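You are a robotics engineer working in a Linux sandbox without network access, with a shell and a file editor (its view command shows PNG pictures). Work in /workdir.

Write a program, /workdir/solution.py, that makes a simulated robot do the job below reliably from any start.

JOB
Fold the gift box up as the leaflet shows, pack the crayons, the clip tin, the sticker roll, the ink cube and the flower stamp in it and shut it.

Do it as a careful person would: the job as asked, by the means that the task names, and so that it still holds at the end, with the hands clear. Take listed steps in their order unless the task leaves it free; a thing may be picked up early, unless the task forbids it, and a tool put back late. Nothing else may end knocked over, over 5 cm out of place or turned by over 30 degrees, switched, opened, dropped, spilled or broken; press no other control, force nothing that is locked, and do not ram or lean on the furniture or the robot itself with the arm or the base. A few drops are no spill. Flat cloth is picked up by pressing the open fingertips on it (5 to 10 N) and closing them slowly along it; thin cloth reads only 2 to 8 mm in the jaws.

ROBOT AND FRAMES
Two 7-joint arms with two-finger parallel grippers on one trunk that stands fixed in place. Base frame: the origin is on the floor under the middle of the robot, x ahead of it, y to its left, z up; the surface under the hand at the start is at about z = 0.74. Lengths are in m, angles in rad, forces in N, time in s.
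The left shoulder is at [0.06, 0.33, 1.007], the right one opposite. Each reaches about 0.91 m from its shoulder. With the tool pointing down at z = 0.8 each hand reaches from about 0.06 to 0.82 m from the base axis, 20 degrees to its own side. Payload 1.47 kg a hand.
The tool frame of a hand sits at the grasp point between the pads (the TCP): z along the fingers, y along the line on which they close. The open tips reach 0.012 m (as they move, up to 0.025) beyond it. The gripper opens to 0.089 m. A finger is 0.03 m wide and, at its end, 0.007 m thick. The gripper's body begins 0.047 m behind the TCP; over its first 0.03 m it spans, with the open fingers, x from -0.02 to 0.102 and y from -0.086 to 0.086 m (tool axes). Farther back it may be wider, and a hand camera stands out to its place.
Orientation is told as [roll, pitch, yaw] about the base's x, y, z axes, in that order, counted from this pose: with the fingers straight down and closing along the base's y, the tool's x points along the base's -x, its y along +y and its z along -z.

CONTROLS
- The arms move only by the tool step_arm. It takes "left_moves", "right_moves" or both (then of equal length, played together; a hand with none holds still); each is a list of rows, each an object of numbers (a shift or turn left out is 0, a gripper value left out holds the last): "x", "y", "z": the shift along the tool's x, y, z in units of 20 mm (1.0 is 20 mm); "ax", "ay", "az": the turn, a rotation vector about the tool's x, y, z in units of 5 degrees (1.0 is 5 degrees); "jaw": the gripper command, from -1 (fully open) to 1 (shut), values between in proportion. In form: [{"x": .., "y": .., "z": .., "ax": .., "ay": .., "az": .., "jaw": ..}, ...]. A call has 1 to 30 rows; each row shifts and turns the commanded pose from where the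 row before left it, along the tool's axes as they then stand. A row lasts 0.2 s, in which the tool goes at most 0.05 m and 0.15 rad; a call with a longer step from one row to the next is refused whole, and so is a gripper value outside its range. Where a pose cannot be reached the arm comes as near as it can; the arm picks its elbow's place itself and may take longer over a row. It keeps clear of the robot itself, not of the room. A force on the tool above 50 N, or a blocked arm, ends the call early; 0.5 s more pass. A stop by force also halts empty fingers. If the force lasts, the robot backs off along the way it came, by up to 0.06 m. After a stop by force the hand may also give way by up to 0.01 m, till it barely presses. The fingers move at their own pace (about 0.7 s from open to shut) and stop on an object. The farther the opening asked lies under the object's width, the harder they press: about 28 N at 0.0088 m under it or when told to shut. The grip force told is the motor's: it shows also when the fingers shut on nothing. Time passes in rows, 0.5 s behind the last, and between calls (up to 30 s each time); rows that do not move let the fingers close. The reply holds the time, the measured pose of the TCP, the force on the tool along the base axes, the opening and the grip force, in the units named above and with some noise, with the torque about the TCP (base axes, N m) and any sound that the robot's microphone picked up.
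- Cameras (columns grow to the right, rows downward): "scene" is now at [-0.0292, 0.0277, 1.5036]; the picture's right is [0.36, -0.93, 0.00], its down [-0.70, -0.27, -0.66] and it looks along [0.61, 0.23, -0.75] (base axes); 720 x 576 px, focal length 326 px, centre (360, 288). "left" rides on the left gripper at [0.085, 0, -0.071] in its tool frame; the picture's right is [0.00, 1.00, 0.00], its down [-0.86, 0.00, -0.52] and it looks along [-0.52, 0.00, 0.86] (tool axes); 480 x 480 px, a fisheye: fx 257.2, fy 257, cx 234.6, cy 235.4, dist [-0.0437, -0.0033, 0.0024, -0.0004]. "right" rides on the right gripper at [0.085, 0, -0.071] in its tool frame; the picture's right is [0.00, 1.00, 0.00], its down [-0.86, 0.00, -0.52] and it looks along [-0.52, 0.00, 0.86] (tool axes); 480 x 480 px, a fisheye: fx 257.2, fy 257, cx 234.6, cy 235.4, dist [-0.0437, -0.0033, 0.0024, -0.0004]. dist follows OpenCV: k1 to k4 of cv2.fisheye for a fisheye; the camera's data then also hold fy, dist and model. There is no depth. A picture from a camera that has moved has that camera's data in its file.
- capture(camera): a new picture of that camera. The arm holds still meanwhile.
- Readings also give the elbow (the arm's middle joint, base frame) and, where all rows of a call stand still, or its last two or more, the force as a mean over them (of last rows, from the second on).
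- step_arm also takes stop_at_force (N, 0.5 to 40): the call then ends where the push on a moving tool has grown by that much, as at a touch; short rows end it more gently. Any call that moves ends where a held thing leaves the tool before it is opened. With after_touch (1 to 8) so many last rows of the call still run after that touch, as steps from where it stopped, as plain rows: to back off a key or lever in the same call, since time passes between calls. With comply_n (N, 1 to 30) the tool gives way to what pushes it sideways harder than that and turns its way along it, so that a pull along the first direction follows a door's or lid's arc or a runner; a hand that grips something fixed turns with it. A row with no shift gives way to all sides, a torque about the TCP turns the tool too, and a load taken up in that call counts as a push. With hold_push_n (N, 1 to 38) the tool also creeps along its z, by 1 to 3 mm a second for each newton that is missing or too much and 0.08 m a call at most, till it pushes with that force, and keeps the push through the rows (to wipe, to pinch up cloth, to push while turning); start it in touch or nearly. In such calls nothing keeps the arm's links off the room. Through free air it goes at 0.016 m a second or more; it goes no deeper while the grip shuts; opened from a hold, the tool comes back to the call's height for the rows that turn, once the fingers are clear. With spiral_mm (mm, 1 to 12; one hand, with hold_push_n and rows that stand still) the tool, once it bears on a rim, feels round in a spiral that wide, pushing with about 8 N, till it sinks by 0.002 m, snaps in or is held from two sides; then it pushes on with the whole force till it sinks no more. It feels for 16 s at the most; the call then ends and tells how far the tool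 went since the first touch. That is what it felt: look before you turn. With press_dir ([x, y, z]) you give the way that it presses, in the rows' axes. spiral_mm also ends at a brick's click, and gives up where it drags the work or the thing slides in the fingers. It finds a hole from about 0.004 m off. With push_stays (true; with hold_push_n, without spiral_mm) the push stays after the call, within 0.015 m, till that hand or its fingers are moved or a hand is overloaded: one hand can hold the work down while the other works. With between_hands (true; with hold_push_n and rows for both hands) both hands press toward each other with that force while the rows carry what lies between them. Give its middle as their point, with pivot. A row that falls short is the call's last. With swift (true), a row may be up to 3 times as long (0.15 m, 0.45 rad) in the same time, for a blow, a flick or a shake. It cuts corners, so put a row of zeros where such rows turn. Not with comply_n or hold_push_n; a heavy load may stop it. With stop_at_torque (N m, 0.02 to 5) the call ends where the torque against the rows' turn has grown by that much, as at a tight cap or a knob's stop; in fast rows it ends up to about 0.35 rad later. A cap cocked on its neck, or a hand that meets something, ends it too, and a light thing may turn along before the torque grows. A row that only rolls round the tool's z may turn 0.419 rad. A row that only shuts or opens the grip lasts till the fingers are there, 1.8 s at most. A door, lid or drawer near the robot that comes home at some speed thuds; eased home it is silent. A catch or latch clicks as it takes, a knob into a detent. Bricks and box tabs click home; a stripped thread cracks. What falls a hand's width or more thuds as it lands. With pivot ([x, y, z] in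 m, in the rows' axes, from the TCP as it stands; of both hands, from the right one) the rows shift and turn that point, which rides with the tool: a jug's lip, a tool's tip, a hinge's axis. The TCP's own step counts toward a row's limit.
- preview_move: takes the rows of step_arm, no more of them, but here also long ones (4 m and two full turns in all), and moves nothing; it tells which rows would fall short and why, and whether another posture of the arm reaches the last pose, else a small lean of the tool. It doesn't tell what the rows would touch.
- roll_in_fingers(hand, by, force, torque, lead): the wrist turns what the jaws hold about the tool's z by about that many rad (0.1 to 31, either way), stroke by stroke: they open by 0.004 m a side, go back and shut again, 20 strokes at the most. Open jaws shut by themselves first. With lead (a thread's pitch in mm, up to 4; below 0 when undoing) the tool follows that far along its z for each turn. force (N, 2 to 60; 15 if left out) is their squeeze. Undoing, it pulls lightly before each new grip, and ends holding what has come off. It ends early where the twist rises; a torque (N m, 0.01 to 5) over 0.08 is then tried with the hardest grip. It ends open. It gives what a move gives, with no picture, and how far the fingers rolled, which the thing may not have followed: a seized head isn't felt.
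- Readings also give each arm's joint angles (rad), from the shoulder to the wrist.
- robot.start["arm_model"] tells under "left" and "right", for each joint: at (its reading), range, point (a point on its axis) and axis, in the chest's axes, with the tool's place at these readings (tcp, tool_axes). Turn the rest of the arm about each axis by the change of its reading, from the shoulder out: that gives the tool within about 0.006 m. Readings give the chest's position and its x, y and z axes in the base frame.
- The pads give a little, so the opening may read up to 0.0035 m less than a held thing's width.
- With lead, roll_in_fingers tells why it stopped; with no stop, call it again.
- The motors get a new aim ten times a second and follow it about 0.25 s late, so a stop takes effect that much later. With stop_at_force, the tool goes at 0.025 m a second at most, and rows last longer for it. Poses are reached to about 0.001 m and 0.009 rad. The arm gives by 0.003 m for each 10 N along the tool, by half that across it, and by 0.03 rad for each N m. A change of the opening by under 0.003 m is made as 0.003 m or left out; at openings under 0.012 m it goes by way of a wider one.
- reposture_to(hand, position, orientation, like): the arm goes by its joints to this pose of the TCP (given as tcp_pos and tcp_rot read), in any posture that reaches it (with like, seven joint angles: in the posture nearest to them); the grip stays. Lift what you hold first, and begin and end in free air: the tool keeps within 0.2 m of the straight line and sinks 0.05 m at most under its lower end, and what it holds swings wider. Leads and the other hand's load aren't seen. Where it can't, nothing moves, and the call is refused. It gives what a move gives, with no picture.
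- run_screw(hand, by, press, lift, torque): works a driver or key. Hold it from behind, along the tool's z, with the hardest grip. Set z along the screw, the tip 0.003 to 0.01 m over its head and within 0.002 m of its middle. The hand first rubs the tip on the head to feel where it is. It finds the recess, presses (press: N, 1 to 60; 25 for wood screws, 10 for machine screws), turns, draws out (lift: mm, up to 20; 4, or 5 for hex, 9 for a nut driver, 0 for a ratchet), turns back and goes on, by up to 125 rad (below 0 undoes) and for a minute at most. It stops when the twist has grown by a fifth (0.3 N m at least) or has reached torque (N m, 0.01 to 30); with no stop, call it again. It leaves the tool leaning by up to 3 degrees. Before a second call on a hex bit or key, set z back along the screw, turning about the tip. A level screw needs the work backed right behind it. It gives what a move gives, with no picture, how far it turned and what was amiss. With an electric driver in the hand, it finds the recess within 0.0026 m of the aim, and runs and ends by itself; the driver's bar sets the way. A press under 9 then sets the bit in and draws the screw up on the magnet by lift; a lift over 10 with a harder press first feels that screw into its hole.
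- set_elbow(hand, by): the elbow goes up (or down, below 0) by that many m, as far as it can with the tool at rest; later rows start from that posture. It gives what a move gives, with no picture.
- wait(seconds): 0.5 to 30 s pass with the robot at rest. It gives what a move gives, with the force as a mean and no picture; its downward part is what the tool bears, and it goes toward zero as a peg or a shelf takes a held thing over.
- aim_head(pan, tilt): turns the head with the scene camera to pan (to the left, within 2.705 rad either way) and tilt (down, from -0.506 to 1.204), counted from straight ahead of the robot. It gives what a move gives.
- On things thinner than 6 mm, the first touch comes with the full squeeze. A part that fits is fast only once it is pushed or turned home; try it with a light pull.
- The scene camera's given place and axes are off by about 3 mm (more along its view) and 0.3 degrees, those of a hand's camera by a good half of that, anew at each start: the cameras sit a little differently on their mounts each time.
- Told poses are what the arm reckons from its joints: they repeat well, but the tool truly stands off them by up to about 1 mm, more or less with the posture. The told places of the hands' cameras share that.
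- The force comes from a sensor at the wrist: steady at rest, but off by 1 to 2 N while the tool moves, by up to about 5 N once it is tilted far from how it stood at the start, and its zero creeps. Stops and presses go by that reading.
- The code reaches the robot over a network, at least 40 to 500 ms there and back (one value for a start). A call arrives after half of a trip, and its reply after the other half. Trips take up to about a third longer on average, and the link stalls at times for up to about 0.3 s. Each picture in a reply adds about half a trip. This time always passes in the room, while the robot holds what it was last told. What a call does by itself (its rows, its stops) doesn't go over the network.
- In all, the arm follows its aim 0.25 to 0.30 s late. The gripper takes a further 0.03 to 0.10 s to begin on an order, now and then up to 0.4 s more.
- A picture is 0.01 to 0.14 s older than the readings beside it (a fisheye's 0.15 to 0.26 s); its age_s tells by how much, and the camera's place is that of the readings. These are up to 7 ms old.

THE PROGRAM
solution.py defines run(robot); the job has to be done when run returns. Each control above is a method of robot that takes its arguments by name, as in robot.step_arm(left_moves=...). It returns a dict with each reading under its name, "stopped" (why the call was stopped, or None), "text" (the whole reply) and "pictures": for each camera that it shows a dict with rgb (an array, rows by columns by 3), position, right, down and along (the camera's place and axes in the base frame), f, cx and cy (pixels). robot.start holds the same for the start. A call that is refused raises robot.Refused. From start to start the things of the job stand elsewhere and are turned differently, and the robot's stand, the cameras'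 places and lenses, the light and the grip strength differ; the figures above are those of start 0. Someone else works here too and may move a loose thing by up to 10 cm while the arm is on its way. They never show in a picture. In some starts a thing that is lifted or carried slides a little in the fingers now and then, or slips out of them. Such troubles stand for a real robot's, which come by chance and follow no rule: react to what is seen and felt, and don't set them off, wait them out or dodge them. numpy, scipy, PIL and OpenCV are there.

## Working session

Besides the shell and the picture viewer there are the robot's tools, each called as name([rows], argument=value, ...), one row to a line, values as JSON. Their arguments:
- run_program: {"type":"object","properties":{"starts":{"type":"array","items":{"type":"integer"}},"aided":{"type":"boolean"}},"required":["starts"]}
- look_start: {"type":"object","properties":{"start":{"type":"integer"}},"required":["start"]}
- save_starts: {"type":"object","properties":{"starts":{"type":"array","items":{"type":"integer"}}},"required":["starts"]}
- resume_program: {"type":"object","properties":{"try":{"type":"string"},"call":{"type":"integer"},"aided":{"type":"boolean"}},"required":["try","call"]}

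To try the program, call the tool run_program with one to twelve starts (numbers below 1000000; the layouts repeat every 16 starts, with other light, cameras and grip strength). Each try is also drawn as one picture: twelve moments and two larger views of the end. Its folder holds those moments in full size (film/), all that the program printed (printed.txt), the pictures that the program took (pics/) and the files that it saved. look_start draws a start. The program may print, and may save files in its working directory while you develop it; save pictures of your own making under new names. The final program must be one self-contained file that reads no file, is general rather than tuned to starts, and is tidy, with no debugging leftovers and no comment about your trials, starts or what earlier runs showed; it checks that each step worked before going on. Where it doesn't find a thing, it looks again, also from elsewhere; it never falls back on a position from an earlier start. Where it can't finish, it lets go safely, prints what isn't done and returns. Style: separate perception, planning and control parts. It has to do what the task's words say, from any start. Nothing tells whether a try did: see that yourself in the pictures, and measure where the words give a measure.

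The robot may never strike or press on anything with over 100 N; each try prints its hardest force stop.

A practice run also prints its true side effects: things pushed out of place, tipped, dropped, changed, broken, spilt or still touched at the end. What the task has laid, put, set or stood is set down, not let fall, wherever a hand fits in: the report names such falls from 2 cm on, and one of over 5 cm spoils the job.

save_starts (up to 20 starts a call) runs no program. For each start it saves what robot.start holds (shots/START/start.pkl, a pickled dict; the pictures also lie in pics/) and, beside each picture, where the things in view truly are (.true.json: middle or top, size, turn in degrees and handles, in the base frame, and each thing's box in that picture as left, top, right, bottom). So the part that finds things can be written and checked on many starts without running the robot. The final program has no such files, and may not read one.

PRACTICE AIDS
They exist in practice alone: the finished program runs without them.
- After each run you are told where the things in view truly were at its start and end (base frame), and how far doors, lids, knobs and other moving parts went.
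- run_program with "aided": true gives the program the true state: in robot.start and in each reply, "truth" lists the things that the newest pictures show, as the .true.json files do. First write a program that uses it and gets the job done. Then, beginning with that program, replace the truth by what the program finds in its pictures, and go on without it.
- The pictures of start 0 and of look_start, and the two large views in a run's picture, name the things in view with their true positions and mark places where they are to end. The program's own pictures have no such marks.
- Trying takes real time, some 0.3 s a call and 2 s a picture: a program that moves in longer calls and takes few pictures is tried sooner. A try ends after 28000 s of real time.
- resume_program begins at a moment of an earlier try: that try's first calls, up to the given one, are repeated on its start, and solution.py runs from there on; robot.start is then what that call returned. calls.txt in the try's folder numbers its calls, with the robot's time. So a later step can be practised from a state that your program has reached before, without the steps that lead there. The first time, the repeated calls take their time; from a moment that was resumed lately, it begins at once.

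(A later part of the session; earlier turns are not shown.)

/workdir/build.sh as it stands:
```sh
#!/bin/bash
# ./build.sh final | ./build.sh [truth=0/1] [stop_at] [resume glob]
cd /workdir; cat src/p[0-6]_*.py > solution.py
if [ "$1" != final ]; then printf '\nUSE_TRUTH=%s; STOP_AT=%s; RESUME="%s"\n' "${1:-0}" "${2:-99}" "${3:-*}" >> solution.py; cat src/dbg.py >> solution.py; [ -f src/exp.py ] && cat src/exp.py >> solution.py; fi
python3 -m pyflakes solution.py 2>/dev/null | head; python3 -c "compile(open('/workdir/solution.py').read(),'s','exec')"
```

```bash
cd /workdir; cat src/p5_pack.py src/p6_run.py src/dbg.py src/exp.py
```

```text
# ---- Packing ----

TRAY_FLOOR = 4.0
HOVER, CARRY, CROSS = 65.0, 29.0, 49.0


def floor_under(work, name):
    u, v, _ = relative(work.things[name], work.box.place)
    return CARD if abs(u) < HALF_DEPTH and abs(v) < HALF_WIDTH else TRAY_FLOOR


def search_thing(work, name):
    """Look for a thing from higher up, and from several sides."""
    last = relative(work.things.get(name, placed([-V * 270], work.box.place)[0]), work.box.place)
    for around in (last, last, np.zeros(3), -V * 220, -V * 350):
        for pose in vantages(around, work.box):
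            found = find_thing(work.view(pose), name, placed([around * [1, 1, 0]], work.box.place)[0], 220, work.table)
            if found.score > 0.42:
                work.things[name] = found.place
                return
    raise Failed(f"the {name} is not to be seen")


def aim_at(work, name):
    """Hover over the thing until it is where the fingers will come down."""
    for _ in range(5):
        if name not in work.things:
            search_thing(work, name)
        at = relative(work.things[name], work.box.place)
        others = {n: relative(place, work.box.place) for n, place in work.things.items() if n != name}
        pick, put = plan_transfer(name, at, floor_under(work, name), work.box, others)
        found = find_thing(work.view(pick.shifted(Z * HOVER)), name, work.things[name], 110, work.table)
        if found.score < 0.42:
            search_thing(work, name)
            continue
        work.things[name] = found.place
        u, v, yaw = relative(found.place, work.box.place) - at
        twist = 0 if THINGS[name].round else wrap(yaw, THINGS[name].symmetry)
        if np.hypot(u, v) < 12 and abs(twist) < 15:
            return pick.swung(turn(Z, twist), pick.tip).shifted(vec(u, v, 0)), put
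    raise Failed(f"the {name} does not stay where it was seen")


def carry(work, name, pick, put):
    """Take the thing, carry it low, and bring it down on the box's floor."""
    def check_grip():
        hands.expect_grip("right", width - 7, width + 4, "the " + name)

    hands, width = work.hands, THINGS[name].width
    hands.go(right=[pick.shifted(Z * HOVER), pick.shifted(Z * 28)], still=1)
    if hands.go(right=pick, touch=8, still=1):
        raise Failed(f"the fingers come down on something beside the {name}")
    hands.go(right=[pick.opened(width + 2), pick.opened(width - 9)], still=2)
    check_grip()
    hands.carrying, held = True, put.opened(width - 9)
    gate = held.shifted(V * (-HALF_WIDTH - 55 - put.tip[1]))
    route = [gate.shifted(Z * CARRY), gate.shifted(Z * CROSS)] if floor_under(work, name) == TRAY_FLOOR else []
    hands.go(right=[Pose(pick.tip + Z * CARRY)] + route + [held.shifted(Z * CROSS)], step=25, still=1)
    check_grip()
    work.believe(measure_box([work.view()], work.box) or work.box)
    hands.go(right=[held.shifted(Z * CROSS), held.shifted(Z * 26)], still=1)
    hands.go(right=held.shifted(-Z * 3), touch=4, still=1)


def set_down(work, name, opening):
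    """Lower what the right hand still holds till it stands, open the fingers and rise."""
    hands, pose = work.hands, work.hands.pose("right")
    if hands.carrying:
        hands.carrying, work.things[name] = False, placed([pose.tip], work.box.place)[0] * [1, 1, 0]
        if pose.tip[2] > CARD + GRIP_HEIGHT + 7 and hands.opening("right") > pose.opening + 2:
            hands.go(right=Pose(pose.tip * [1, 1, 0] + Z * GRIP_HEIGHT), touch=3, still=1)
    down = hands.pose("right").opened(max(opening, hands.opening("right")))
    hands.go(right=[down] * 3 + [down.shifted(Z * 15), Pose(down.tip * [1, 1, 0] + Z * (HOVER + 10))], still=1)


def pack(work, name):
    hands = work.hands
    pick, put = aim_at(work, name)
    try:
        carry(work, name, pick, put)
    finally:
        set_down(work, name, put.opening)
    found = find_thing(work.view(), name, work.things[name], 110, work.table)
    if found.score > 0.3:
        work.things[name] = found.place
    hands.go(right=Pose(hands.aim("right").tip * [1, 0, 1] + vec(0, -150, 10)))
    hands.set_right_elbow()
    if found.score <= 0.3 or np.hypot(*(relative(found.place, work.box.place)[:2] - SPOTS[name][:2])) > 14:
        raise Failed(f"the {name} is not at its place in the box")


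# ---- Shutting ----

def on_lid(back, lid, along):
    return polar(polar(BACK_HINGE, U, back, WALL), U, back + lid, along, -SKIN)


def shut(work):
    """Push the lid over from behind, while the right hand guides the tuck in behind the front wall."""
    def guide(u, z, lean):
        axes = turn(V, -lean) @ ori(0, 18)
        return Pose(vec(u, 0, z + tip_drop(ori(0, 18), 24)) + axes[:, 0] * 15, axes, 24)

    def behind(back):
        return pad_at(on_lid(back, 0, LID_LENGTH) + vec(8, 0, -22), ori(90, -8), 0, U)

    def pushing(lid, along, lean, opening=68):
        axes, outward = turn(V, lean) @ ori(90), polar(0, U, 90 + lid, 0, -1)
        return pad_at(on_lid(90, lid, along) + outward * max(0, -7 * axes[:, 1] @ outward), axes, opening, U)

    def astride(lid, force):
        lean = np.degrees(np.arccos((74 - on_lid(90, lid, 62)[0]) / 68))
        return pushing(lid, 62, lean).shifted(-give @ Z * force)

    hands = work.hands
    waiting, first = guide(-74, 22, 18), behind(min(work.box.angle("back"), 40) - 5)
    hands.reposture("left")
    hands.go(right=[Pose(vec(-60, -130, 130)), waiting.backed(70)])
    hands.go(right=[waiting.shifted(-U * 8), waiting], ease=True)
    hands.go(left=first.shifted(vec(25, 0, 140)))
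    hands.go(left=first.shifted(U * 25))
    hands.call("set_elbow", hand="left", by=0.15)
    hands.go(left=[first] + [behind(back) for back in range(40, 91, 5)], step=20)
    marks = (0, 20, 35, 50, 58, 64)
    hands.go(left=[pushing(lid, np.interp(lid, marks, (108, 105, 88, 68, 60, 56)),
                           np.interp(lid, marks, (5, 12, 20, 26, 29, 29)), min(68, 3.4 * lid)) for lid in range(4, 65, 4)],
             step=20)
    give = hands.give("left")
    hands.go(left=astride(64, 3), step=4, still=1)
    hands.go(right=[guide(-92, 35, 15), guide(-94, 92, 5), guide(-86, 92, 5)], step=20)
    hands.go(right=[guide(u, z, 5) for u, z in ((-77, 83), (-67, 75), (-57, 70), (-49, 68))], step=6, still=1)
    for lid, force, u, z in ((69, 4, -53, 58), (74, 5, -57, 50), (78, 6, -60, 49), (81, 6, -62, 49)):
        hands.go(left=astride(lid, force), right=guide(u, z, 5), step=4, still=1)
    hands.go(right=[guide(-80, 55, 10), guide(-90, 110, 10)])
    hands.go(left=[astride(85, 7), astride(85, 7), astride(90, 8)], step=4, still=2)
    off = astride(90, 0)
    hands.go(left=[off, off.shifted(vec(5, 0, 8)), off.shifted(vec(25, 0, 70))], step=15)
    hands.go(left=Pose(vec(40, 220, 230), ori(60, -10)), right=FROM_FRONT)
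    work.box.folds.update({"tuck": 88, "left wing": 90, "right wing": 90})
    work.look([FROM_FRONT, FROM_SIDE], {"back": 89, "lid": 92})
    if work.box.angle("back") + work.box.angle("lid") < 176:
        raise Failed("the lid does not stay shut")


# ======================================================================================
# Run
# ======================================================================================

# Each step with the folds to measure anew before it is tried again, and the number of tries.
Step = namedtuple("Step", "task action folds tries")
STEPS = [
    Step("lay the box out", lay_out, None, 2),
    Step("crease the side flaps", crease_sides, ["left side", "right side"], 3),
    Step("fold the side walls up", fold_sides, ["left side", "right side"], 3),
    Step("fold the left ears in", fold_left_ears, ["left side", *ears("left")], 3),
    Step("fold the right ears in", fold_right_ears, ["right side", *ears("right")], 3),
    Step("fold and latch the front wall", fold_front, ["front"], 1),
    Step("fold back wall, wings and tuck", fold_lid, ["back"], 1),
    *(Step(f"pack the {name}", functools.partial(pack, name=name), [], 5) for name in THINGS),
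    Step("shut the lid", shut, ["back", "lid"], 1),
]


def attempt(work, step):
    """Do the step; after a mishap let go, look at the box and try again. Tells whether it worked."""
    for count in range(step.tries):
        try:
            if count and step.folds is not None:
                work.look([FROM_TOP, FROM_SIDE], {name: work.box.angle(name) for name in step.folds})
            step.action(work)
            return True
        except (Failed, work.hands.robot.Refused) as trouble:
            print(f"Trouble while trying to {step.task}: {trouble}.")
            work.withdraw()
    return False


def run(robot):
    work = Work(robot)
    for index, step in enumerate(STEPS):
        if not attempt(work, step):
            print("Not done:", "; ".join(step.task for step in STEPS[index:]) + ".")
            return
    print("The box is folded, packed and shut.")


# ================= development layer (not part of the final program) =================
import pickle, sys, time, glob, builtins, traceback, os
np.set_printoptions(precision=1,suppress=True,linewidth=200)
_log=open('log.txt','w'); _jl=open('joints.txt','w')
def log(*a): builtins.print(*a,file=_log,flush=True)
SHORT={'left side':'SL','right side':'SR','front':'F','rim':'T','inner':'I','back':'B','lid':'Lid','left front ear':'eLF','right front ear':'eRF','left back ear':'eLB','right back ear':'eRB','left wing':'wL','right wing':'wR','tuck':'Tk'}
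PIV={'left side':(0,91.6),'right side':(0,-91.6),'front wall':(-71.6,0),'back wall':(71.6,0)}
NAMES={'front wall':'front','wall top':'rim','inner wall':'inner','back wall':'back','lid flap':'tuck','left lid wing':'left wing','right lid wing':'right wing'}
def truth_pose(T):
    b=T['gift box']; A=[(0,0)]; Bq=[b['centre'][:2]]; y=np.radians(wrap(b['yaw']+90))
    for n,p in PIV.items():
        t=T.get('gift box '+n)
        if t: A.append(p); Bq.append(t['pivot'][:2])
    A=np.array(A)/1000; Bq=np.array(Bq); a=A-A.mean(0); q=Bq-Bq.mean(0)
    if len(A)>2: y=np.clip(np.arctan2((a[:,0]*q[:,1]-a[:,1]*q[:,0]).sum(),(a*q).sum()),y-0.0087,y+0.0087)
    c,s=np.cos(y),np.sin(y); return np.r_[(Bq.mean(0)-np.array([[c,-s],[s,c]])@A.mean(0))*1000,np.degrees(y)]
def truth_folds(T): return {NAMES.get(n[9:],n[9:]):t['now'] for n,t in T.items() if 'now' in t}
class D: n=0; T={}; known={}; shots=[]; work=None; step=''
def _where():
    f=sys._getframe(2); out=[]
    while f and len(out)<2:
        n=f.f_code.co_name
        if n not in('go','_play','call','_call','picture','view','_look','_view','run','_run','<listcomp>','attempt'): out.append(n)
        f=f.f_back
    return '<'.join(out)
def _angs(h):
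    if 'gift box' not in D.T: return ''
    b=D.T['gift box']; c=turn(Z,-h.place[2])@(truth_pose(D.T)-h.place)
    return ' '.join('%s=%.0f'%a for a in sorted((SHORT[n],a) for n,a in truth_folds(D.T).items() if abs(a)>1.5))+' box %.0f,%.0f y%.0f t%.0f'%(*c,b['tilt'])
_call0=Hands.call
def _call(self,control,**k):
    D.n+=1; c0=self.clicks; r=_call0(self,control,**k); tr=r.get('truth')
    if tr:
        D.T={t['name']:t for t in (tr.get('things',tr) if isinstance(tr,dict) else tr)}; D.known.update(truth_folds(D.T))
    f=lambda v:','.join('%.1f'%x for x in v)
    if control!='capture':
        log('#%d'%D.n,_where(),*['|%s %s F %s o%.1f'%(h[0],f(self._local(self._measured(h,self.opening(h) if self.opening(h)>13 else 0)).tip),f(self.force(h)),self.opening(h)) for h in SIDE if h+'_moves' in k or np.linalg.norm(self.force(h))>3],'|',_angs(self))
    if control!='capture': _jl.write('#%d %s L %s e%s R %s e%s\n'%(D.n,_where(),*[np.round(self.reading[h+q],2).tolist() for h in SIDE for q in('_joint angles','_elbow')])); _jl.flush()
    for l in r['text'].split('\n'):
        if re.search('heard|reach|stopped|short',l): log('    !!',l[:200])
    if 'out of reach' in r['text']: log('    joints',r['left_joint angles'],r['right_joint angles'])
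    if control=='capture':
        p=dict(r['pictures'][k['camera']]); D.shots.append(dict(n=D.n,step=D.step,where=_where(),pic=p,T=dict(D.T),known=dict(D.known),place=self.place.copy(),mount=D.work.mount.copy(),aims={h:tuple(a) for h,a in self.aims.items()},folds=dict(D.work.box.folds) if D.work.box else None))
    return r
Hands.call=_call
_play0=Hands._play
def _play(self,frames,options):
    r=_play0(self,frames,options)
    for h in frames[-1]:
        e=turn(Z,-self.place[2])@(self.pose(h).tip*0+self._measured(h,self.aims[h].opening).tip-self.aims[h].tip)
        if np.linalg.norm(self.force(h))<2 and np.linalg.norm(e)>1.8 and frames[-1] is frames[-2:][0] and len(frames)>1: log('    drift',h,e)
    return r
Hands._play=_play
_look0=Work.look
def _look(self,poses,folds=(),calibrate=False):
    t=time.process_time(); n0=len(D.shots); exp=self.box.with_folds(dict(folds))
    try: _look0(self,poses,folds,calibrate); b=self.box
    except Failed:
        b=None
        if not USE_TRUTH: raise
    finally:
        for s in D.shots[n0:]: s.update(group=D.shots[n0]['n'],expected=(exp.place,exp.folds),free=list(folds))
    tp=truth_pose(D.T) if 'gift box' in D.T else None
    if b: log('  LOOK',D.step,'views',len(D.shots)-n0,'err',b.place-tp if tp is not None else b.place,'sup %.2f'%b.support['all'],*['%s %.0f/%.0f(%.1f)'%(SHORT[n],b.angle(n),D.known.get(n,-99),b.support[n]) for n in folds],'%.1fs'%(time.process_time()-t),*(['mount',self.mount] if calibrate else []))
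    else: log('  LOOK FAILED',D.step)
    if USE_TRUTH and tp is not None: self.believe(Box(tp,{**exp.folds,**{n:D.known[n] for n in folds if n in truth_folds(D.T)}}))
Work.look=_look
_find0=find_thing
def find_thing(view,name,*a,**k):
    f=_find0(view,name,*a,**k); t=D.T.get(name)
    log('  FIND',name,'%.2f'%f.score,f.place,*(['err',f.place[:2]-np.array(t['centre'][:2])*1000,'%.0f'%wrap(f.place[2]-t['yaw'],THINGS[name].symmetry),'z',t['foot_top_z'],'tilt',t['tilt']] if t and f.place is not None else []))
    return f
def _state(w): return dict(n=D.n,known=D.known,mount=w.mount,table=w.table.__dict__ if w.table else None,box=(w.box.place,w.box.folds) if w.box else None,goal=w.goal,things=w.things,place=w.hands.place,clicks=w.hands.clicks,aims={h:tuple(a) for h,a in w.hands.aims.items()},model=w.hands.model,tcp=w.hands.reading['right_tcp_pos'],time=w.hands.reading['time_s'],extra={k:v for k,v in w.__dict__.items() if k not in('hands','mount','scene','table','box','goal','things')})
_init0=Work.__init__
def _init(self,robot):
    _init0(self,robot); D.work=self
    if robot.start['time_s']>0:
        best=min(((abs(s['time']-robot.start['time_s'])+1000*np.abs(np.subtract(s['tcp'],robot.start['right_tcp_pos'])).sum(),i,s) for f in glob.glob('/workdir/runs/%s/state.pkl'%RESUME) for i,s in pickle.load(open(f,'rb')).items()),key=lambda x:x[0])
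        log('resume',best[:2]); s=best[2]; del STEPS[:best[1]]; D.n=s['n']; D.known=s['known']; D.first=best[1]
        self.mount=s['mount']; self.table=TableMap.__new__(TableMap); self.table.__dict__=s['table']; self.box=Box(*s['box']); self.goal=s['goal']; self.things=s['things']; self.__dict__.update(s['extra'])
        h=self.hands; h.place=s['place']; h.clicks=s['clicks']; h.aims={k:Pose(*a) for k,a in s['aims'].items()}; h.model=s['model']
Work.__init__=_init
_states={}
def _wrap(i,task,step):
    def f(work):
        D.step=task; log('== STEP',i,task,'from call',D.n,'t=%.0f'%work.hands.reading['time_s'])
        if i not in _states: _states[i]=pickle.loads(pickle.dumps(_state(work))); pickle.dump(_states,open('state.pkl','wb'))
        if i>=STOP_AT: raise SystemExit
        try: step(work)
        except Exception as e: log('== TROUBLE',task,repr(e)); raise
    return f
STEPS[:]=[s._replace(action=_wrap(i,s[0],s[1])) for i,s in enumerate(STEPS)]
_run=run
def run(robot):
    try: _run(robot)
    except SystemExit: pass
    finally:
        log('== END calls',D.n,'t=%.0f'%D.work.hands.reading['time_s']); pickle.dump(D.shots,open('shots.pkl','wb'))
import inspect
def _variant():
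    L=open('/workdir/tmp/variant.txt').read().split(); open('/workdir/tmp/variant.txt','w').write(' '.join(L[1:])); return L[0]
def _angs(h):
    k=D.known; return 'F=%.1f T=%.1f I=%.1f sum=%.1f'%(k['front'],k['rim'],k['inner'],k['front']+k['rim']+k['inner']-90)+' eL%.0f eR%.0f SR%.0f'%(k['left front ear'],k['right front ear'],k['right side'])+(' box %.1f,%.1f,%.1f'%tuple(relative(truth_pose(D.T),h.place)) if 'gift box' in D.T else '') if 'rim' in k else ''
```

```bash
cd /workdir; rm src/exp.py; ./build.sh 0; sed -n '/== STEP 7/,$p' runs/055_start5/log.txt | grep -v "^#.*\(aim_at\|reposture\)" | sed -E 's/(B|F|I|Lid|SL|SR|T|Tk|eLB|eLF|eRB|eRF|wL|wR)=-?[0-9]+ //g' | cut -c1-170 | head -120
```

```text
== STEP 7 pack the crayons from call 163 t=395
  FIND crayons 0.62 [459. -86.  81.] err [0. 0.] -2 z [0.744, 0.762] tilt 0
#166 carry<pack |r 49.5,-241.6,37.9 F -0.5,0.2,-0.4 o55.6 | box -1,1 y-0 t0
#167 carry<pack |r 49.6,-241.5,10.1 F -0.4,0.3,-0.3 o55.6 | box -1,1 y-0 t0
#168 carry<pack |r 49.6,-241.7,10.7 F -0.3,0.5,-0.7 o38.1 | box -1,1 y-0 t0
#169 carry<pack |r 24.8,-44.0,58.4 F -0.2,0.1,-0.6 o38.1 | box -1,1 y-0 t0
#171 carry<pack |r 25.2,-43.5,35.5 F -0.3,0.0,-0.4 o38.1 | box -1,1 y-0 t0
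#172 carry<pack |r 24.8,-43.4,7.3 F 0.3,0.6,1.1 o38.1 | box -1,1 y-0 t0
#173 set_down<pack |r 25.1,-43.6,74.8 F -0.5,0.3,-0.4 o44.0 | box -1,1 y-0 t0
  FIND crayons 0.73 [434.2 109.1  90. ] err [ 0.2 -1.9] 0 z [0.743, 0.761] tilt 0
#175 pack<f |r 24.3,-150.0,84.9 F -0.4,0.2,-0.7 o44.0 | box -1,1 y-0 t0
== STEP 8 pack the clip tin from call 176 t=416
  FIND clip tin 0.72 [315. -33.   0.] err [3. 0.] -7 z [0.744, 0.762] tilt 0
#179 carry<pack |r -94.9,-188.7,37.9 F -0.2,0.4,-0.2 o63.9 | box -2,1 y-0 t0
#180 carry<pack |r -94.2,-188.5,9.8 F -0.5,0.3,-0.2 o63.9 | box -1,1 y-0 t0
#181 carry<pack |r -94.6,-189.2,10.7 F -0.6,0.0,-0.6 o45.2 | box -1,1 y-0 t0
#182 carry<pack |r 23.0,22.7,58.5 F -0.4,0.2,-0.8 o45.2 | box -1,1 y-0 t0
#184 carry<pack |r 22.7,22.9,36.0 F -0.1,0.3,-0.4 o45.2 | box -1,1 y-0 t0
#185 carry<pack |r 23.3,23.2,7.8 F -0.7,1.0,1.6 o45.2 | box -1,1 y-0 t0
#186 set_down<pack |r 23.3,23.1,75.4 F -0.3,0.3,-0.4 o51.7 | box -1,1 y-0 t0
  FIND clip tin 0.72 [432.7 174.8   0. ] err [-0.3 -7.2] -7 z [0.743, 0.761] tilt 0
#188 pack<f |r 23.5,-150.3,84.7 F -0.5,0.5,-0.1 o51.7 | box -1,1 y-0 t0
== STEP 9 pack the sticker roll from call 189 t=441
  FIND sticker roll 0.73 [ 383. -128.    0.] err [ 1. -1.] 3 z [0.744, 0.763] tilt 0
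#192 carry<pack |r -26.5,-283.8,38.3 F -0.2,0.3,0.0 o57.6 | box -2,1 y-0 t0
#193 carry<pack |r -26.3,-283.3,10.0 F -0.6,0.4,0.0 o57.6 | box -2,1 y-0 t0
#194 carry<pack |r -26.6,-283.2,10.5 F -0.4,0.3,-0.4 o39.6 | box -2,1 y-0 t0
#195 carry<pack |r -29.7,49.1,58.2 F -0.5,0.1,-0.2 o39.6 | box -1,1 y-0 t0
#197 carry<pack |r -30.1,49.0,35.7 F -0.5,0.4,-0.1 o39.6 | box -1,1 y-0 t0
#198 carry<pack |r -30.1,48.7,7.9 F -0.9,-0.7,3.1 o39.6 | box -1,1 y-0 t0
#199 set_down<pack |r -30.4,48.5,75.8 F -0.2,0.4,-0.4 o46.4 | box -1,1 y-0 t0
  FIND sticker roll 0.72 [381.3 204.3   0. ] err [3.3 0.3] 3 z [0.743, 0.762] tilt 0
#201 pack<f |r -30.5,-150.9,85.2 F -0.2,0.1,-0.5 o46.4 | box -1,1 y-0 t0
== STEP 10 pack the ink cube from call 202 t=465
  FIND ink cube 0.88 [ 308. -123.   81.] err [ 1. -1.] 0 z [0.744, 0.763] tilt 0
#205 carry<pack |r -101.1,-278.4,38.1 F -0.2,0.3,0.0 o52.4 | box -2,1 y-0 t0
#206 carry<pack |r -101.5,-278.3,10.3 F -0.3,0.1,0.0 o52.4 | box -2,1 y-0 t0
#207 carry<pack |r -101.5,-278.4,10.5 F -0.2,0.2,-0.3 o34.0 | box -2,1 y-0 t0
#208 carry<pack |r -30.0,-4.8,57.8 F -0.4,0.1,-0.4 o34.0 | box -1,1 y-0 t0
#210 carry<pack |r -30.2,-4.6,35.4 F -0.2,0.4,-0.1 o34.0 | box -1,1 y-0 t0
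#211 carry<pack |r -29.7,-5.1,8.6 F -0.6,0.2,0.2 o34.0 | box -1,1 y-0 t0
    !! stopped in row 2 (right hand): the force on the tool changed by as much as was asked; the commanded pose now lies on the row's line, as far along as the tool got
#212 set_down<pack |r -29.6,-5.4,75.3 F -0.4,0.5,-0.4 o40.5 | box -1,1 y-0 t0
  FIND ink cube 0.83 [380.8 149.5  87. ] err [ 1.8 -1.5] -3 z [0.743, 0.762] tilt 0
#214 pack<f |r -30.6,-150.1,84.9 F -0.2,0.3,0.1 o40.5 | box -1,1 y-0 t0
== STEP 11 pack the flower stamp from call 215 t=486
  FIND flower stamp 0.71 [389. -38.   6.] err [ 2. -1.] 1 z [0.744, 0.764] tilt 0
#218 carry<pack |r -20.5,-193.5,37.8 F -0.1,0.1,-0.2 o49.6 | box -1,1 y-0 t0
#219 carry<pack |r -20.3,-193.6,10.3 F -0.4,0.0,-0.1 o49.6 | box -1,1 y-0 t0
#220 carry<pack |r -20.5,-193.6,10.5 F -0.3,0.2,-0.3 o32.0 | box -1,1 y-0 t0
#221 carry<pack |r -30.0,-54.3,58.5 F -0.2,0.2,-0.4 o32.0 | box -1,1 y-0 t0
#223 carry<pack |r -30.2,-54.7,34.9 F -0.2,0.2,-0.2 o32.0 | box -1,1 y-0 t0
#224 carry<pack |r -30.3,-53.9,8.6 F -0.2,0.0,0.4 o32.0 | box -1,1 y-0 t0
    !! stopped in row 2 (right hand): the force on the tool changed by as much as was asked; the commanded pose now lies on the row's line, as far along as the tool got
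#225 set_down<pack |r -30.5,-54.1,75.0 F 0.0,0.3,-0.3 o38.1 | box -1,1 y-0 t0
  FIND flower stamp 0.79 [382.2 101.6   3. ] err [ 5.2 -0.4] 3 z [0.743, 0.763] tilt 0
#227 pack<f |r -30.2,-149.9,84.3 F -0.5,0.5,-0.1 o38.1 | box -1,1 y-0 t0
== STEP 12 shut the lid from call 228 t=506
#230 shut<f |r -108.5,-21.5,86.9 F -0.3,-0.4,-0.3 o24.0 | box -2,1 y-0 t0
#231 shut<f |r -87.8,-0.6,22.6 F -0.9,-0.3,-0.1 o24.0 | box 1,1 y0 t0
#232 shut<f |l 249.4,0.1,218.8 F -0.2,0.3,0.0 o0.0 | box 1,1 y0 t0
#233 shut<f |l 249.4,0.3,79.3 F 0.9,0.3,1.4 o0.0 | box 0,1 y0 t0
#234 shut<f | box 0,1 y0 t0
    !! left hand out of reach, approached as far as the arm can: row 1
    joints [0.482, 0.642, -0.314, 1.545, 0.389, 0.984, -1.559] [0.435, 0.483, 0.604, 2.194, -1.318, 0.326, -1.037]
#235 shut<f |l 81.2,-0.4,154.0 F 0.5,0.1,-0.2 o0.0 | box 0,2 y1 t0
#236 shut<f |l 52.1,-0.3,53.7 F 0.3,0.5,2.5 o68.0 | box 1,2 y1 t0
#237 shut<f |l 45.4,0.2,53.6 F 1.8,0.2,1.0 o68.0 | box -0,2 y1 t0
#238 shut<f |r -100.2,0.1,96.5 F -0.5,0.1,-0.5 o24.0 | box -2,2 y1 t0
#239 shut<f |r -64.6,0.3,71.7 F -3.3,-0.3,0.3 o24.0 | box -0,1 y1 t0
#240 shut<f |l 44.0,0.2,50.9 F 2.2,1.0,2.5 o68.0 |r -68.6,-0.0,61.8 F -2.8,0.1,-0.7 o24.0 | box -0,1 y1 t0
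#241 shut<f |l 43.2,-0.0,47.4 F 1.3,1.5,3.9 o68.0 |r -72.4,-0.3,53.4 F -2.3,-0.1,-1.7 o24.0 | box -0,1 y1 t0
#242 shut<f |l 42.4,-0.2,45.0 F 2.7,0.5,4.7 o68.3 |r -75.4,0.3,53.2 F -2.6,-0.1,-1.8 o24.0 | box -0,1 y1 t0
#243 shut<f |l 42.2,-0.3,42.2 F 2.0,-0.3,4.4 o68.3 |r -76.1,0.0,53.2 F -1.0,0.1,-0.9 o24.0 | box -0,1 y1 t0
#244 shut<f |r -104.8,-0.2,112.6 F -0.1,-0.1,-0.4 o24.0 | box -2,2 y1 t0
#245 shut<f |l 40.3,0.1,32.2 F 1.0,1.2,2.9 o68.0 | box -2,2 y1 t0
#246 shut<f |l 66.6,-0.0,104.2 F -0.1,0.3,-0.2 o67.7 | box -2,2 y1 t0
#247 shut<f |l 39.0,220.1,229.0 F 0.1,0.1,-0.3 o67.7 |r -49.8,-119.8,180.6 F -0.3,0.1,-0.5 o88.7 | box -2,2 y1 t0
#248 look<shut |r -49.9,-119.8,180.5 F -0.3,0.0,-0.5 o88.7 | box -2,2 y1 t0
#250 look<shut |r -0.0,-150.1,199.7 F -0.2,0.0,-0.5 o88.7 | box -1,2 y1 t0
#252 look<shut |r -49.6,-120.0,180.4 F -0.2,0.1,-0.4 o88.7 | box -2,2 y1 t0
  LOOK shut the lid views 3 err [9.4 3.7 0. ] sup 0.66 B 99/88(0.9) Lid 108/94(1.0) 2.5s
== END calls 254 t=554
```

run_program(starts=[9,1,11,13,8], aided=true)

```text
start 9: the program ran to its end; ended at 548 s after 253 calls; force stops 0; side effects: none; picture: runs/060_start9/film.png
truly, at the start (base frame, m): gift box middle [0.616, 0.32, 0.741], turned -86.0 degrees; crayons middle [0.454, -0.032, 0.753], turned 110.0 degrees; gift box inside top [0.617, 0.32, 0.743], turned -86.0 degrees; clip tin middle [0.609, -0.011, 0.753], turned 124.0 degrees; sticker roll middle [0.503, 0.04, 0.753], turned 114.0 degrees; ink cube middle [0.572, 0.071, 0.753], turned 108.0 degrees; flower stamp middle [0.54, -0.042, 0.754], turned 122.0 degrees; gift box left front ear middle [0.512, 0.426, 0.741], turned to -0.0 degrees (shut 90.0, open 0.0); gift box front wall middle [0.523, 0.314,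 0.741], turned to -0.0 degrees (shut 90.0, open 0.0); gift box wall top middle [0.498, 0.312, 0.741], turned to -0.0 degrees (shut 90.0, open 0.0); gift box inner wall middle [0.473, 0.31, 0.741], turned to 0.0 degrees (shut 90.0, open 0.0); cream goods tray middle [0.522, -0.001, 0.745], turned 114.0 degrees; gift box left side middle [0.607, 0.433, 0.741], turned to 0.0 degrees (shut 90.0, open 0.0); gift box right front ear middle [0.529, 0.201, 0.741], turned to -0.0 degrees (shut 90.0, open 0.0); gift box left back ear middle [0.7, 0.44, 0.741], turned to 0.0 degrees (shut 90.0, open 0.0); gift box back wall middle [0.709, 0.327, 0.741], turned to -0.0 degrees (shut 90.0, open 0.0)
truly, at the end (base frame, m): gift box middle [0.421, 0.282, 0.741], turned -92.0 degrees; crayons middle [0.446, 0.239, 0.752], turned 89.0 degrees; gift box inside top [0.422, 0.282, 0.743], turned -92.0 degrees; clip tin middle [0.446, 0.305, 0.752], turned 36.0 degrees; sticker roll middle [0.391, 0.333, 0.752], turned 114.0 degrees; ink cube middle [0.39, 0.279, 0.752], turned 89.0 degrees; flower stamp middle [0.389, 0.228, 0.753], turned 179.0 degrees; gift box right lid wing middle [0.423, 0.195, 0.766], turned to 91.4 degrees (shut 90.0, open 0.0); gift box right side middle [0.418, 0.19, 0.763], turned to 89.5 degrees (shut 90.0, open 0.0); gift box right back ear middle [0.487, 0.213, 0.763], turned to 89.6 degrees (shut 90.0, open 0.0); gift box right front ear middle [0.351, 0.219, 0.763], turned to 89.5 degrees (shut 90.0, open 0.0); gift box lid middle [0.428, 0.282, 0.782], turned to 95.0 degrees (shut 90.0, open 0.0); gift box wall top middle [0.352, 0.284, 0.785], turned to 82.7 degrees (shut 90.0, open 0.0); gift box inner wall middle [0.356, 0.284, 0.764], turned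 to 96.2 degrees (shut 90.0, open 0.0); gift box lid flap middle [0.361, 0.283, 0.762], turned to 84.6 degrees (shut 90.0, open 0.0); gift box front wall middle [0.349, 0.284, 0.763], turned to 89.4 degrees (shut 90.0, open 0.0)
truly, parts that move: gift box left front ear turns from 90 (shut) to 0 (open) degrees: -0 at the start, -72.5 to 157.6 on the way, 89.5 at the end; gift box front wall turns from 90 (shut) to 0 (open) degrees: -0 at the start, -0 to 90.6 on the way, 89.4 at the end; gift box wall top turns from 90 (shut) to 0 (open) degrees: -0 at the start, -0 to 98.3 on the way, 82.7 at the end; gift box inner wall turns from 90 (shut) to 0 (open) degrees: 0 at the start, 0 to 109.7 on the way, 96.2 at the end; gift box left side turns from 90 (shut) to 0 (open) degrees: 0 at the start, -0.1 to 159.1 on the way, 89.5 at the end; gift box right front ear turns from 90 (shut) to 0 (open) degrees: -0 at the start, -59.8 to 157.9 on the way, 89.5 at the end; gift box left back ear turns from 90 (shut) to 0 (open) degrees: 0 at the start, -72.4 to 172 on the way, 89.6 at the end; gift box back wall turns from 90 (shut) to 0 (open) degrees: -0 at the start, -0.1 to 90.6 on the way, 87.2 at the end
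The box is folded, packed and shut.

start 1: the program ran to its end; ended at 547 s after 254 calls; force stops 0; side effects: none; picture: runs/060_start1/film.png
truly, at the start (base frame, m): gift box middle [0.454, 0.232, 0.741], turned -113.0 degrees; crayons middle [0.572, -0.065, 0.753], turned -112.0 degrees; gift box inside top [0.455, 0.231, 0.743], turned -113.0 degrees; clip tin middle [0.443, 0.023, 0.753], turned -98.0 degrees; sticker roll middle [0.487, -0.085, 0.753], turned -108.0 degrees; ink cube middle [0.416, -0.062, 0.753], turned -114.0 degrees; flower stamp middle [0.514, 0.001, 0.754], turned -100.0 degrees; cream goods tray middle [0.501, -0.042, 0.745], turned -108.0 degrees; rag middle [0.527, -0.317, 0.75], its own corners [[0.386, -0.217, 0.741], [0.388, -0.391, 0.744], [0.672, -0.44, 0.741], [0.662, -0.225, 0.741]], 58% lying open; gift box right back ear middle [0.494, 0.092, 0.741], turned to 0.0 degrees (shut 90.0, open 0.0); gift box right lid wing middle [0.582, 0.064, 0.741], turned to 0.0 degrees (shut 90.0, open 0.0); gift box right side middle [0.409, 0.128, 0.741], turned to 0.0 degrees (shut 90.0, open 0.0); gift box front wall middle [0.368, 0.269, 0.741], turned to -0.0 degrees (shut 90.0, open 0.0); gift box right front ear middle [0.321, 0.166, 0.741], turned to -0.0 degrees (shut 90.0, open 0.0); gift box wall top middle [0.345, 0.279, 0.741], turned to -0.0 degrees (shut 90.0, open 0.0); gift box back wall middle [0.539, 0.195, 0.741], turned to -0.0 degrees (shut 90.0, open 0.0)
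truly, at the end (base frame, m): gift box middle [0.407, 0.213, 0.741], turned -88.0 degrees; crayons middle [0.435, 0.172, 0.752], turned -88.0 degrees; gift box inside top [0.409, 0.213, 0.743], turned -88.0 degrees; clip tin middle [0.432, 0.238, 0.752], turned 174.0 degrees; sticker roll middle [0.377, 0.261, 0.752], turned -107.0 degrees; ink cube middle [0.379, 0.209, 0.752], turned -88.0 degrees; flower stamp middle [0.376, 0.158, 0.753], turned -88.0 degrees; gift box right lid wing middle [0.415, 0.126, 0.765], turned to 90.3 degrees (shut 90.0, open 0.0); gift box right side middle [0.41, 0.121, 0.763], turned to 89.6 degrees (shut 90.0, open 0.0); gift box right back ear middle [0.478, 0.148, 0.763], turned to 89.6 degrees (shut 90.0, open 0.0); gift box right front ear middle [0.341, 0.147, 0.763], turned to 89.5 degrees (shut 90.0, open 0.0); gift box lid middle [0.414, 0.213, 0.782], turned to 95.1 degrees (shut 90.0, open 0.0); gift box wall top middle [0.339, 0.211, 0.785], turned to 84.5 degrees (shut 90.0, open 0.0); cream goods tray middle [0.501, -0.042, 0.745], turned -108.0 degrees; gift box inner wall middle [0.343, 0.211, 0.764], turned to 94.5 degrees (shut 90.0, open 0.0); gift box lid flap middle [0.347, 0.211, 0.762], turned to 84.5 degrees (shut 90.0, open 0.0)
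truly, parts that move: gift box right back ear turns from 90 (shut) to 0 (open) degrees: 0 at the start, -56.8 to 167.2 on the way, 89.6 at the end; gift box right lid wing turns from 90 (shut) to 0 (open) degrees: 0 at the start, 0 to 169.9 on the way, 90.3 at the end; gift box right side turns from 90 (shut) to 0 (open) degrees: 0 at the start, -0.1 to 154.5 on the way, 89.6 at the end; gift box front wall turns from 90 (shut) to 0 (open) degrees: -0 at the start, -0 to 90.6 on the way, 89.3 at the end; gift box right front ear turns from 90 (shut) to 0 (open) degrees: -0 at the start, -56.8 to 159.9 on the way, 89.5 at the end; gift box wall top turns from 90 (shut) to 0 (open) degrees: -0 at the start, -0 to 98.1 on the way, 84.5 at the end; gift box back wall turns from 90 (shut) to 0 (open) degrees: -0 at the start, -0.2 to 90.6 on the way, 87.2 at the end; gift box left front ear turns from 90 (shut) to 0 (open) degrees: -0 at the start, -73.3 to 158.2 on the way, 89.5 at the end
The box is folded, packed and shut.

start 11: the program ran to its end; ended at 536 s after 254 calls; force stops 0; side effects: none; picture: runs/060_start11/film.png
truly, at the start (base frame, m): gift box middle [0.408, 0.306, 0.741], turned -57.0 degrees; crayons middle [0.443, -0.041, 0.753], turned 98.0 degrees; gift box inside top [0.41, 0.307, 0.743], turned -57.0 degrees; clip tin middle [0.6, -0.054, 0.753], turned 112.0 degrees; sticker roll middle [0.507, 0.019, 0.753], turned 102.0 degrees; ink cube middle [0.581, 0.034, 0.753], turned 96.0 degrees; flower stamp middle [0.526, -0.069, 0.754], turned 110.0 degrees; gift box right side middle [0.47, 0.211, 0.741], turned to 0.0 degrees (shut 90.0, open 0.0); gift box right front ear middle [0.39, 0.159, 0.741],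 turned to -0.0 degrees (shut 90.0, open 0.0); gift box front wall middle [0.33, 0.255, 0.741], turned to -0.0 degrees (shut 90.0, open 0.0); gift box right back ear middle [0.548, 0.262, 0.741], turned to 0.0 degrees (shut 90.0, open 0.0); gift box back wall middle [0.486, 0.357, 0.741], turned to -0.0 degrees (shut 90.0, open 0.0); gift box wall top middle [0.309, 0.241, 0.741], turned to -0.0 degrees (shut 90.0, open 0.0); gift box inner wall middle [0.289, 0.228, 0.741], turned to 0.0 degrees (shut 90.0, open 0.0); gift box left side middle [0.347, 0.401, 0.741], turned to 0.0 degrees (shut 90.0, open 0.0); gift box right lid wing middle [0.619, 0.32, 0.741], turned to 0.0 degrees (shut 90.0, open 0.0)
truly, at the end (base frame, m): gift box middle [0.402, 0.259, 0.741], turned -92.0 degrees; crayons middle [0.428, 0.222, 0.752], turned 88.0 degrees; gift box inside top [0.404, 0.259, 0.743], turned -92.0 degrees; clip tin middle [0.428, 0.282, 0.752], turned 25.0 degrees; sticker roll middle [0.372, 0.309, 0.752], turned 103.0 degrees; ink cube middle [0.372, 0.257, 0.752], turned 88.0 degrees; flower stamp middle [0.369, 0.207, 0.753], turned 88.0 degrees; gift box right lid wing middle [0.404, 0.173, 0.766], turned to 90.9 degrees (shut 90.0, open 0.0); gift box right side middle [0.399, 0.168, 0.763], turned to 89.4 degrees (shut 90.0, open 0.0); gift box right back ear middle [0.468, 0.19, 0.763], turned to 89.8 degrees (shut 90.0, open 0.0); gift box right front ear middle [0.332, 0.197, 0.763], turned to 89.5 degrees (shut 90.0, open 0.0); gift box lid middle [0.409, 0.259, 0.782], turned to 94.3 degrees (shut 90.0, open 0.0); gift box wall top middle [0.334, 0.262, 0.785], turned to 81.7 degrees (shut 90.0, open 0.0); gift box inner wall middle [0.338, 0.261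, 0.764], turned to 97.2 degrees (shut 90.0, open 0.0); gift box lid flap middle [0.342, 0.261, 0.763], turned to 85.4 degrees (shut 90.0, open 0.0); gift box front wall middle [0.331, 0.262, 0.763], turned to 89.4 degrees (shut 90.0, open 0.0)
truly, parts that move: gift box right side turns from 90 (shut) to 0 (open) degrees: 0 at the start, -0.1 to 152.9 on the way, 89.4 at the end; gift box right front ear turns from 90 (shut) to 0 (open) degrees: -0 at the start, -51.2 to 160.8 on the way, 89.5 at the end; gift box front wall turns from 90 (shut) to 0 (open) degrees: -0 at the start, -0 to 90.7 on the way, 89.4 at the end; gift box right back ear turns from 90 (shut) to 0 (open) degrees: 0 at the start, -51.2 to 164 on the way, 89.8 at the end; gift box back wall turns from 90 (shut) to 0 (open) degrees: -0 at the start, -0.1 to 90.6 on the way, 87.7 at the end; gift box wall top turns from 90 (shut) to 0 (open) degrees: -0 at the start, -0 to 98 on the way, 81.7 at the end; gift box inner wall turns from 90 (shut) to 0 (open) degrees: 0 at the start, 0 to 110 on the way, 97.2 at the end; gift box left side turns from 90 (shut) to 0 (open) degrees: 0 at the start, 0 to 159 on the way, 89.3 at the end
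The box is folded, packed and shut.

start 13: the program ran to its end; ended at 639 s after 253 calls; force stops 0; side effects: none; picture: runs/060_start13/film.png
truly, at the start (base frame, m): gift box middle [0.464, 0.218, 0.741], turned -97.0 degrees; crayons middle [0.618, -0.143, 0.753], turned -122.0 degrees; gift box inside top [0.466, 0.218, 0.743], turned -97.0 degrees; clip tin middle [0.506, -0.033, 0.753], turned -108.0 degrees; sticker roll middle [0.53, -0.148, 0.753], turned -118.0 degrees; ink cube middle [0.464, -0.113, 0.753], turned -124.0 degrees; flower stamp middle [0.572, -0.068, 0.754], turned -110.0 degrees; gift box front wall middle [0.372, 0.229, 0.741], turned to -0.0 degrees (shut 90.0, open 0.0); gift box left side middle [0.477, 0.331, 0.741], turned to 0.0 degrees (shut 90.0, open 0.0); gift box wall top middle [0.347, 0.232, 0.741], turned to -0.0 degrees (shut 90.0, open 0.0); gift box back wall middle [0.557, 0.208, 0.741], turned to -0.0 degrees (shut 90.0, open 0.0); gift box inner wall middle [0.323, 0.234, 0.741], turned to 0.0 degrees (shut 90.0, open 0.0); gift box left front ear middle [0.382, 0.341, 0.741], turned to -0.0 degrees (shut 90.0, open 0.0); gift box right side middle [0.451, 0.106, 0.741], turned to 0.0 degrees (shut 90.0, open 0.0); gift box left back ear middle [0.569, 0.32, 0.741], turned to 0.0 degrees (shut 90.0, open 0.0); gift box right front ear middle [0.357, 0.117, 0.741], turned to -0.0 degrees (shut 90.0, open 0.0)
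truly, at the end (base frame, m): gift box middle [0.408, 0.169, 0.741], turned -92.0 degrees; crayons middle [0.431, 0.128, 0.752], turned -92.0 degrees; gift box inside top [0.41, 0.169, 0.743], turned -92.0 degrees; clip tin middle [0.432, 0.195, 0.752], turned 164.0 degrees; sticker roll middle [0.379, 0.221, 0.752], turned -116.0 degrees; ink cube middle [0.379, 0.166, 0.752], turned -92.0 degrees; flower stamp middle [0.375, 0.116, 0.753], turned -92.0 degrees; gift box right lid wing middle [0.409, 0.082, 0.767], turned to 90.9 degrees (shut 90.0, open 0.0); gift box right side middle [0.405, 0.078, 0.763], turned to 89.3 degrees (shut 90.0, open 0.0); gift box right back ear middle [0.474, 0.1, 0.763], turned to 89.7 degrees (shut 90.0, open 0.0); gift box right front ear middle [0.337, 0.107, 0.763], turned to 89.5 degrees (shut 90.0, open 0.0); gift box lid middle [0.415, 0.169, 0.783], turned to 93.8 degrees (shut 90.0, open 0.0); gift box wall top middle [0.339, 0.172, 0.785], turned to 83.3 degrees (shut 90.0, open 0.0); gift box lid flap middle [0.348, 0.172, 0.764], turned to 85.8 degrees (shut 90.0, open 0.0); gift box inner wall middle [0.343, 0.172, 0.764], turned to 95.7 degrees (shut 90.0, open 0.0); gift box front wall middle [0.336, 0.172, 0.763], turned to 89.3 degrees (shut 90.0, open 0.0)
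truly, parts that move: gift box front wall turns from 90 (shut) to 0 (open) degrees: -0 at the start, -0 to 90.8 on the way, 89.3 at the end; gift box left side turns from 90 (shut) to 0 (open) degrees: 0 at the start, -0.1 to 158.9 on the way, 89.2 at the end; gift box wall top turns from 90 (shut) to 0 (open) degrees: -0 at the start, -0 to 98.1 on the way, 83.3 at the end; gift box back wall turns from 90 (shut) to 0 (open) degrees: -0 at the start, -0.4 to 90.6 on the way, 87.4 at the end; gift box inner wall turns from 90 (shut) to 0 (open) degrees: 0 at the start, 0 to 110.1 on the way, 95.7 at the end; gift box left front ear turns from 90 (shut) to 0 (open) degrees: -0 at the start, -71.9 to 159.1 on the way, 89.5 at the end; gift box right side turns from 90 (shut) to 0 (open) degrees: 0 at the start, -0.1 to 153.6 on the way, 89.3 at the end; gift box left back ear turns from 90 (shut) to 0 (open) degrees: 0 at the start, -71.9 to 168.4 on the way, 89.7 at the end
The box is folded, packed and shut.

start 8: the program ran to its end; ended at 614 s after 310 calls; force stops 0; side effects: none; picture: runs/060_start8/film.png
truly, at the start (base frame, m): gift box middle [0.564, 0.188, 0.741], turned -112.0 degrees; crayons middle [0.63, -0.088, 0.753], turned -94.0 degrees; gift box inside top [0.566, 0.187, 0.743], turned -112.0 degrees; clip tin middle [0.48, -0.044, 0.753], turned -80.0 degrees; sticker roll middle [0.555, -0.133, 0.753], turned -90.0 degrees; ink cube middle [0.48, -0.134, 0.753], turned -96.0 degrees; flower stamp middle [0.555, -0.043, 0.754], turned -82.0 degrees; gift box front wall middle [0.478, 0.224, 0.741], turned to -0.0 degrees (shut 90.0, open 0.0); gift box left side middle [0.608, 0.293, 0.741], turned to 0.0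 degrees (shut 90.0, open 0.0); gift box wall top middle [0.455, 0.233, 0.741], turned to -0.0 degrees (shut 90.0, open 0.0); gift box left front ear middle [0.519, 0.329, 0.741], turned to -0.0 degrees (shut 90.0, open 0.0); gift box inner wall middle [0.433, 0.242, 0.741], turned to 0.0 degrees (shut 90.0, open 0.0); gift box back wall middle [0.651, 0.152, 0.741], turned to -0.0 degrees (shut 90.0, open 0.0); gift box right side middle [0.521, 0.083, 0.741], turned to 0.0 degrees (shut 90.0, open 0.0); gift box left back ear middle [0.693, 0.257, 0.741], turned to 0.0 degrees (shut 90.0, open 0.0); gift box right front ear middle [0.433, 0.12, 0.741], turned to -0.0 degrees (shut 90.0, open 0.0)
truly, at the end (base frame, m): gift box middle [0.464, 0.17, 0.741], turned -90.0 degrees; crayons middle [0.49, 0.122, 0.752], turned -89.0 degrees; gift box inside top [0.466, 0.17, 0.743], turned -90.0 degrees; clip tin middle [0.48, -0.044, 0.753], turned -80.0 degrees; sticker roll middle [0.555, -0.133, 0.753], turned -90.0 degrees; ink cube middle [0.48, -0.134, 0.753], turned -96.0 degrees; flower stamp middle [0.555, -0.043, 0.754], turned -82.0 degrees; gift box right side middle [0.464, 0.078, 0.763], turned to 88.8 degrees (shut 90.0, open 0.0); gift box right lid wing middle [0.607, 0.083, 0.83], turned to 91.2 degrees (shut 90.0, open 0.0); gift box left side middle [0.464, 0.262, 0.763], turned to 88.8 degrees (shut 90.0, open 0.0); gift box right back ear middle [0.534, 0.102, 0.763], turned to 84.6 degrees (shut 90.0, open 0.0); gift box right front ear middle [0.395, 0.105, 0.764], turned to 89.5 degrees (shut 90.0, open 0.0); gift box left front ear middle [0.396, 0.235, 0.764], turned to 89.5 degrees (shut 90.0, open 0.0); gift box left lid wing middle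 [0.607, 0.256, 0.83], turned to 91.5 degrees (shut 90.0, open 0.0); gift box left back ear middle [0.532, 0.237, 0.763], turned to 90.0 degrees (shut 90.0, open 0.0); gift box wall top middle [0.395, 0.17, 0.785], turned to 84.3 degrees (shut 90.0, open 0.0)
truly, parts that move: gift box front wall turns from 90 (shut) to 0 (open) degrees: -0 at the start, -0 to 90.7 on the way, 89.3 at the end; gift box left side turns from 90 (shut) to 0 (open) degrees: 0 at the start, -0.1 to 158.6 on the way, 88.8 at the end; gift box wall top turns from 90 (shut) to 0 (open) degrees: -0 at the start, -0 to 98.1 on the way, 84.3 at the end; gift box left front ear turns from 90 (shut) to 0 (open) degrees: -0 at the start, -70.8 to 161.8 on the way, 89.5 at the end; gift box inner wall turns from 90 (shut) to 0 (open) degrees: 0 at the start, 0 to 109.9 on the way, 94.7 at the end; gift box back wall turns from 90 (shut) to 0 (open) degrees: -0 at the start, -0.4 to 87.5 on the way, 42.5 at the end; gift box right side turns from 90 (shut) to 0 (open) degrees: 0 at the start, -0.1 to 156 on the way, 88.8 at the end; gift box left back ear turns from 90 (shut) to 0 (open) degrees: 0 at the start, -70.8 to 169.7 on the way, 90 at the end
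Trouble while trying to pack the crayons: the crayons is not at its place in the box.
Trouble while trying to pack the crayons: the crayons does not stay where it was seen.
Trouble while trying to pack the crayons: the crayons does not stay where it was seen.
Trouble while trying to pack the crayons: the crayons does not stay where it was seen.
Trouble while trying to pack the crayons: the crayons does not stay where it was seen.
Not done: pack the crayons; pack the clip tin; pack the sticker roll; pack the ink cube; pack the flower stamp; shut the lid.
```

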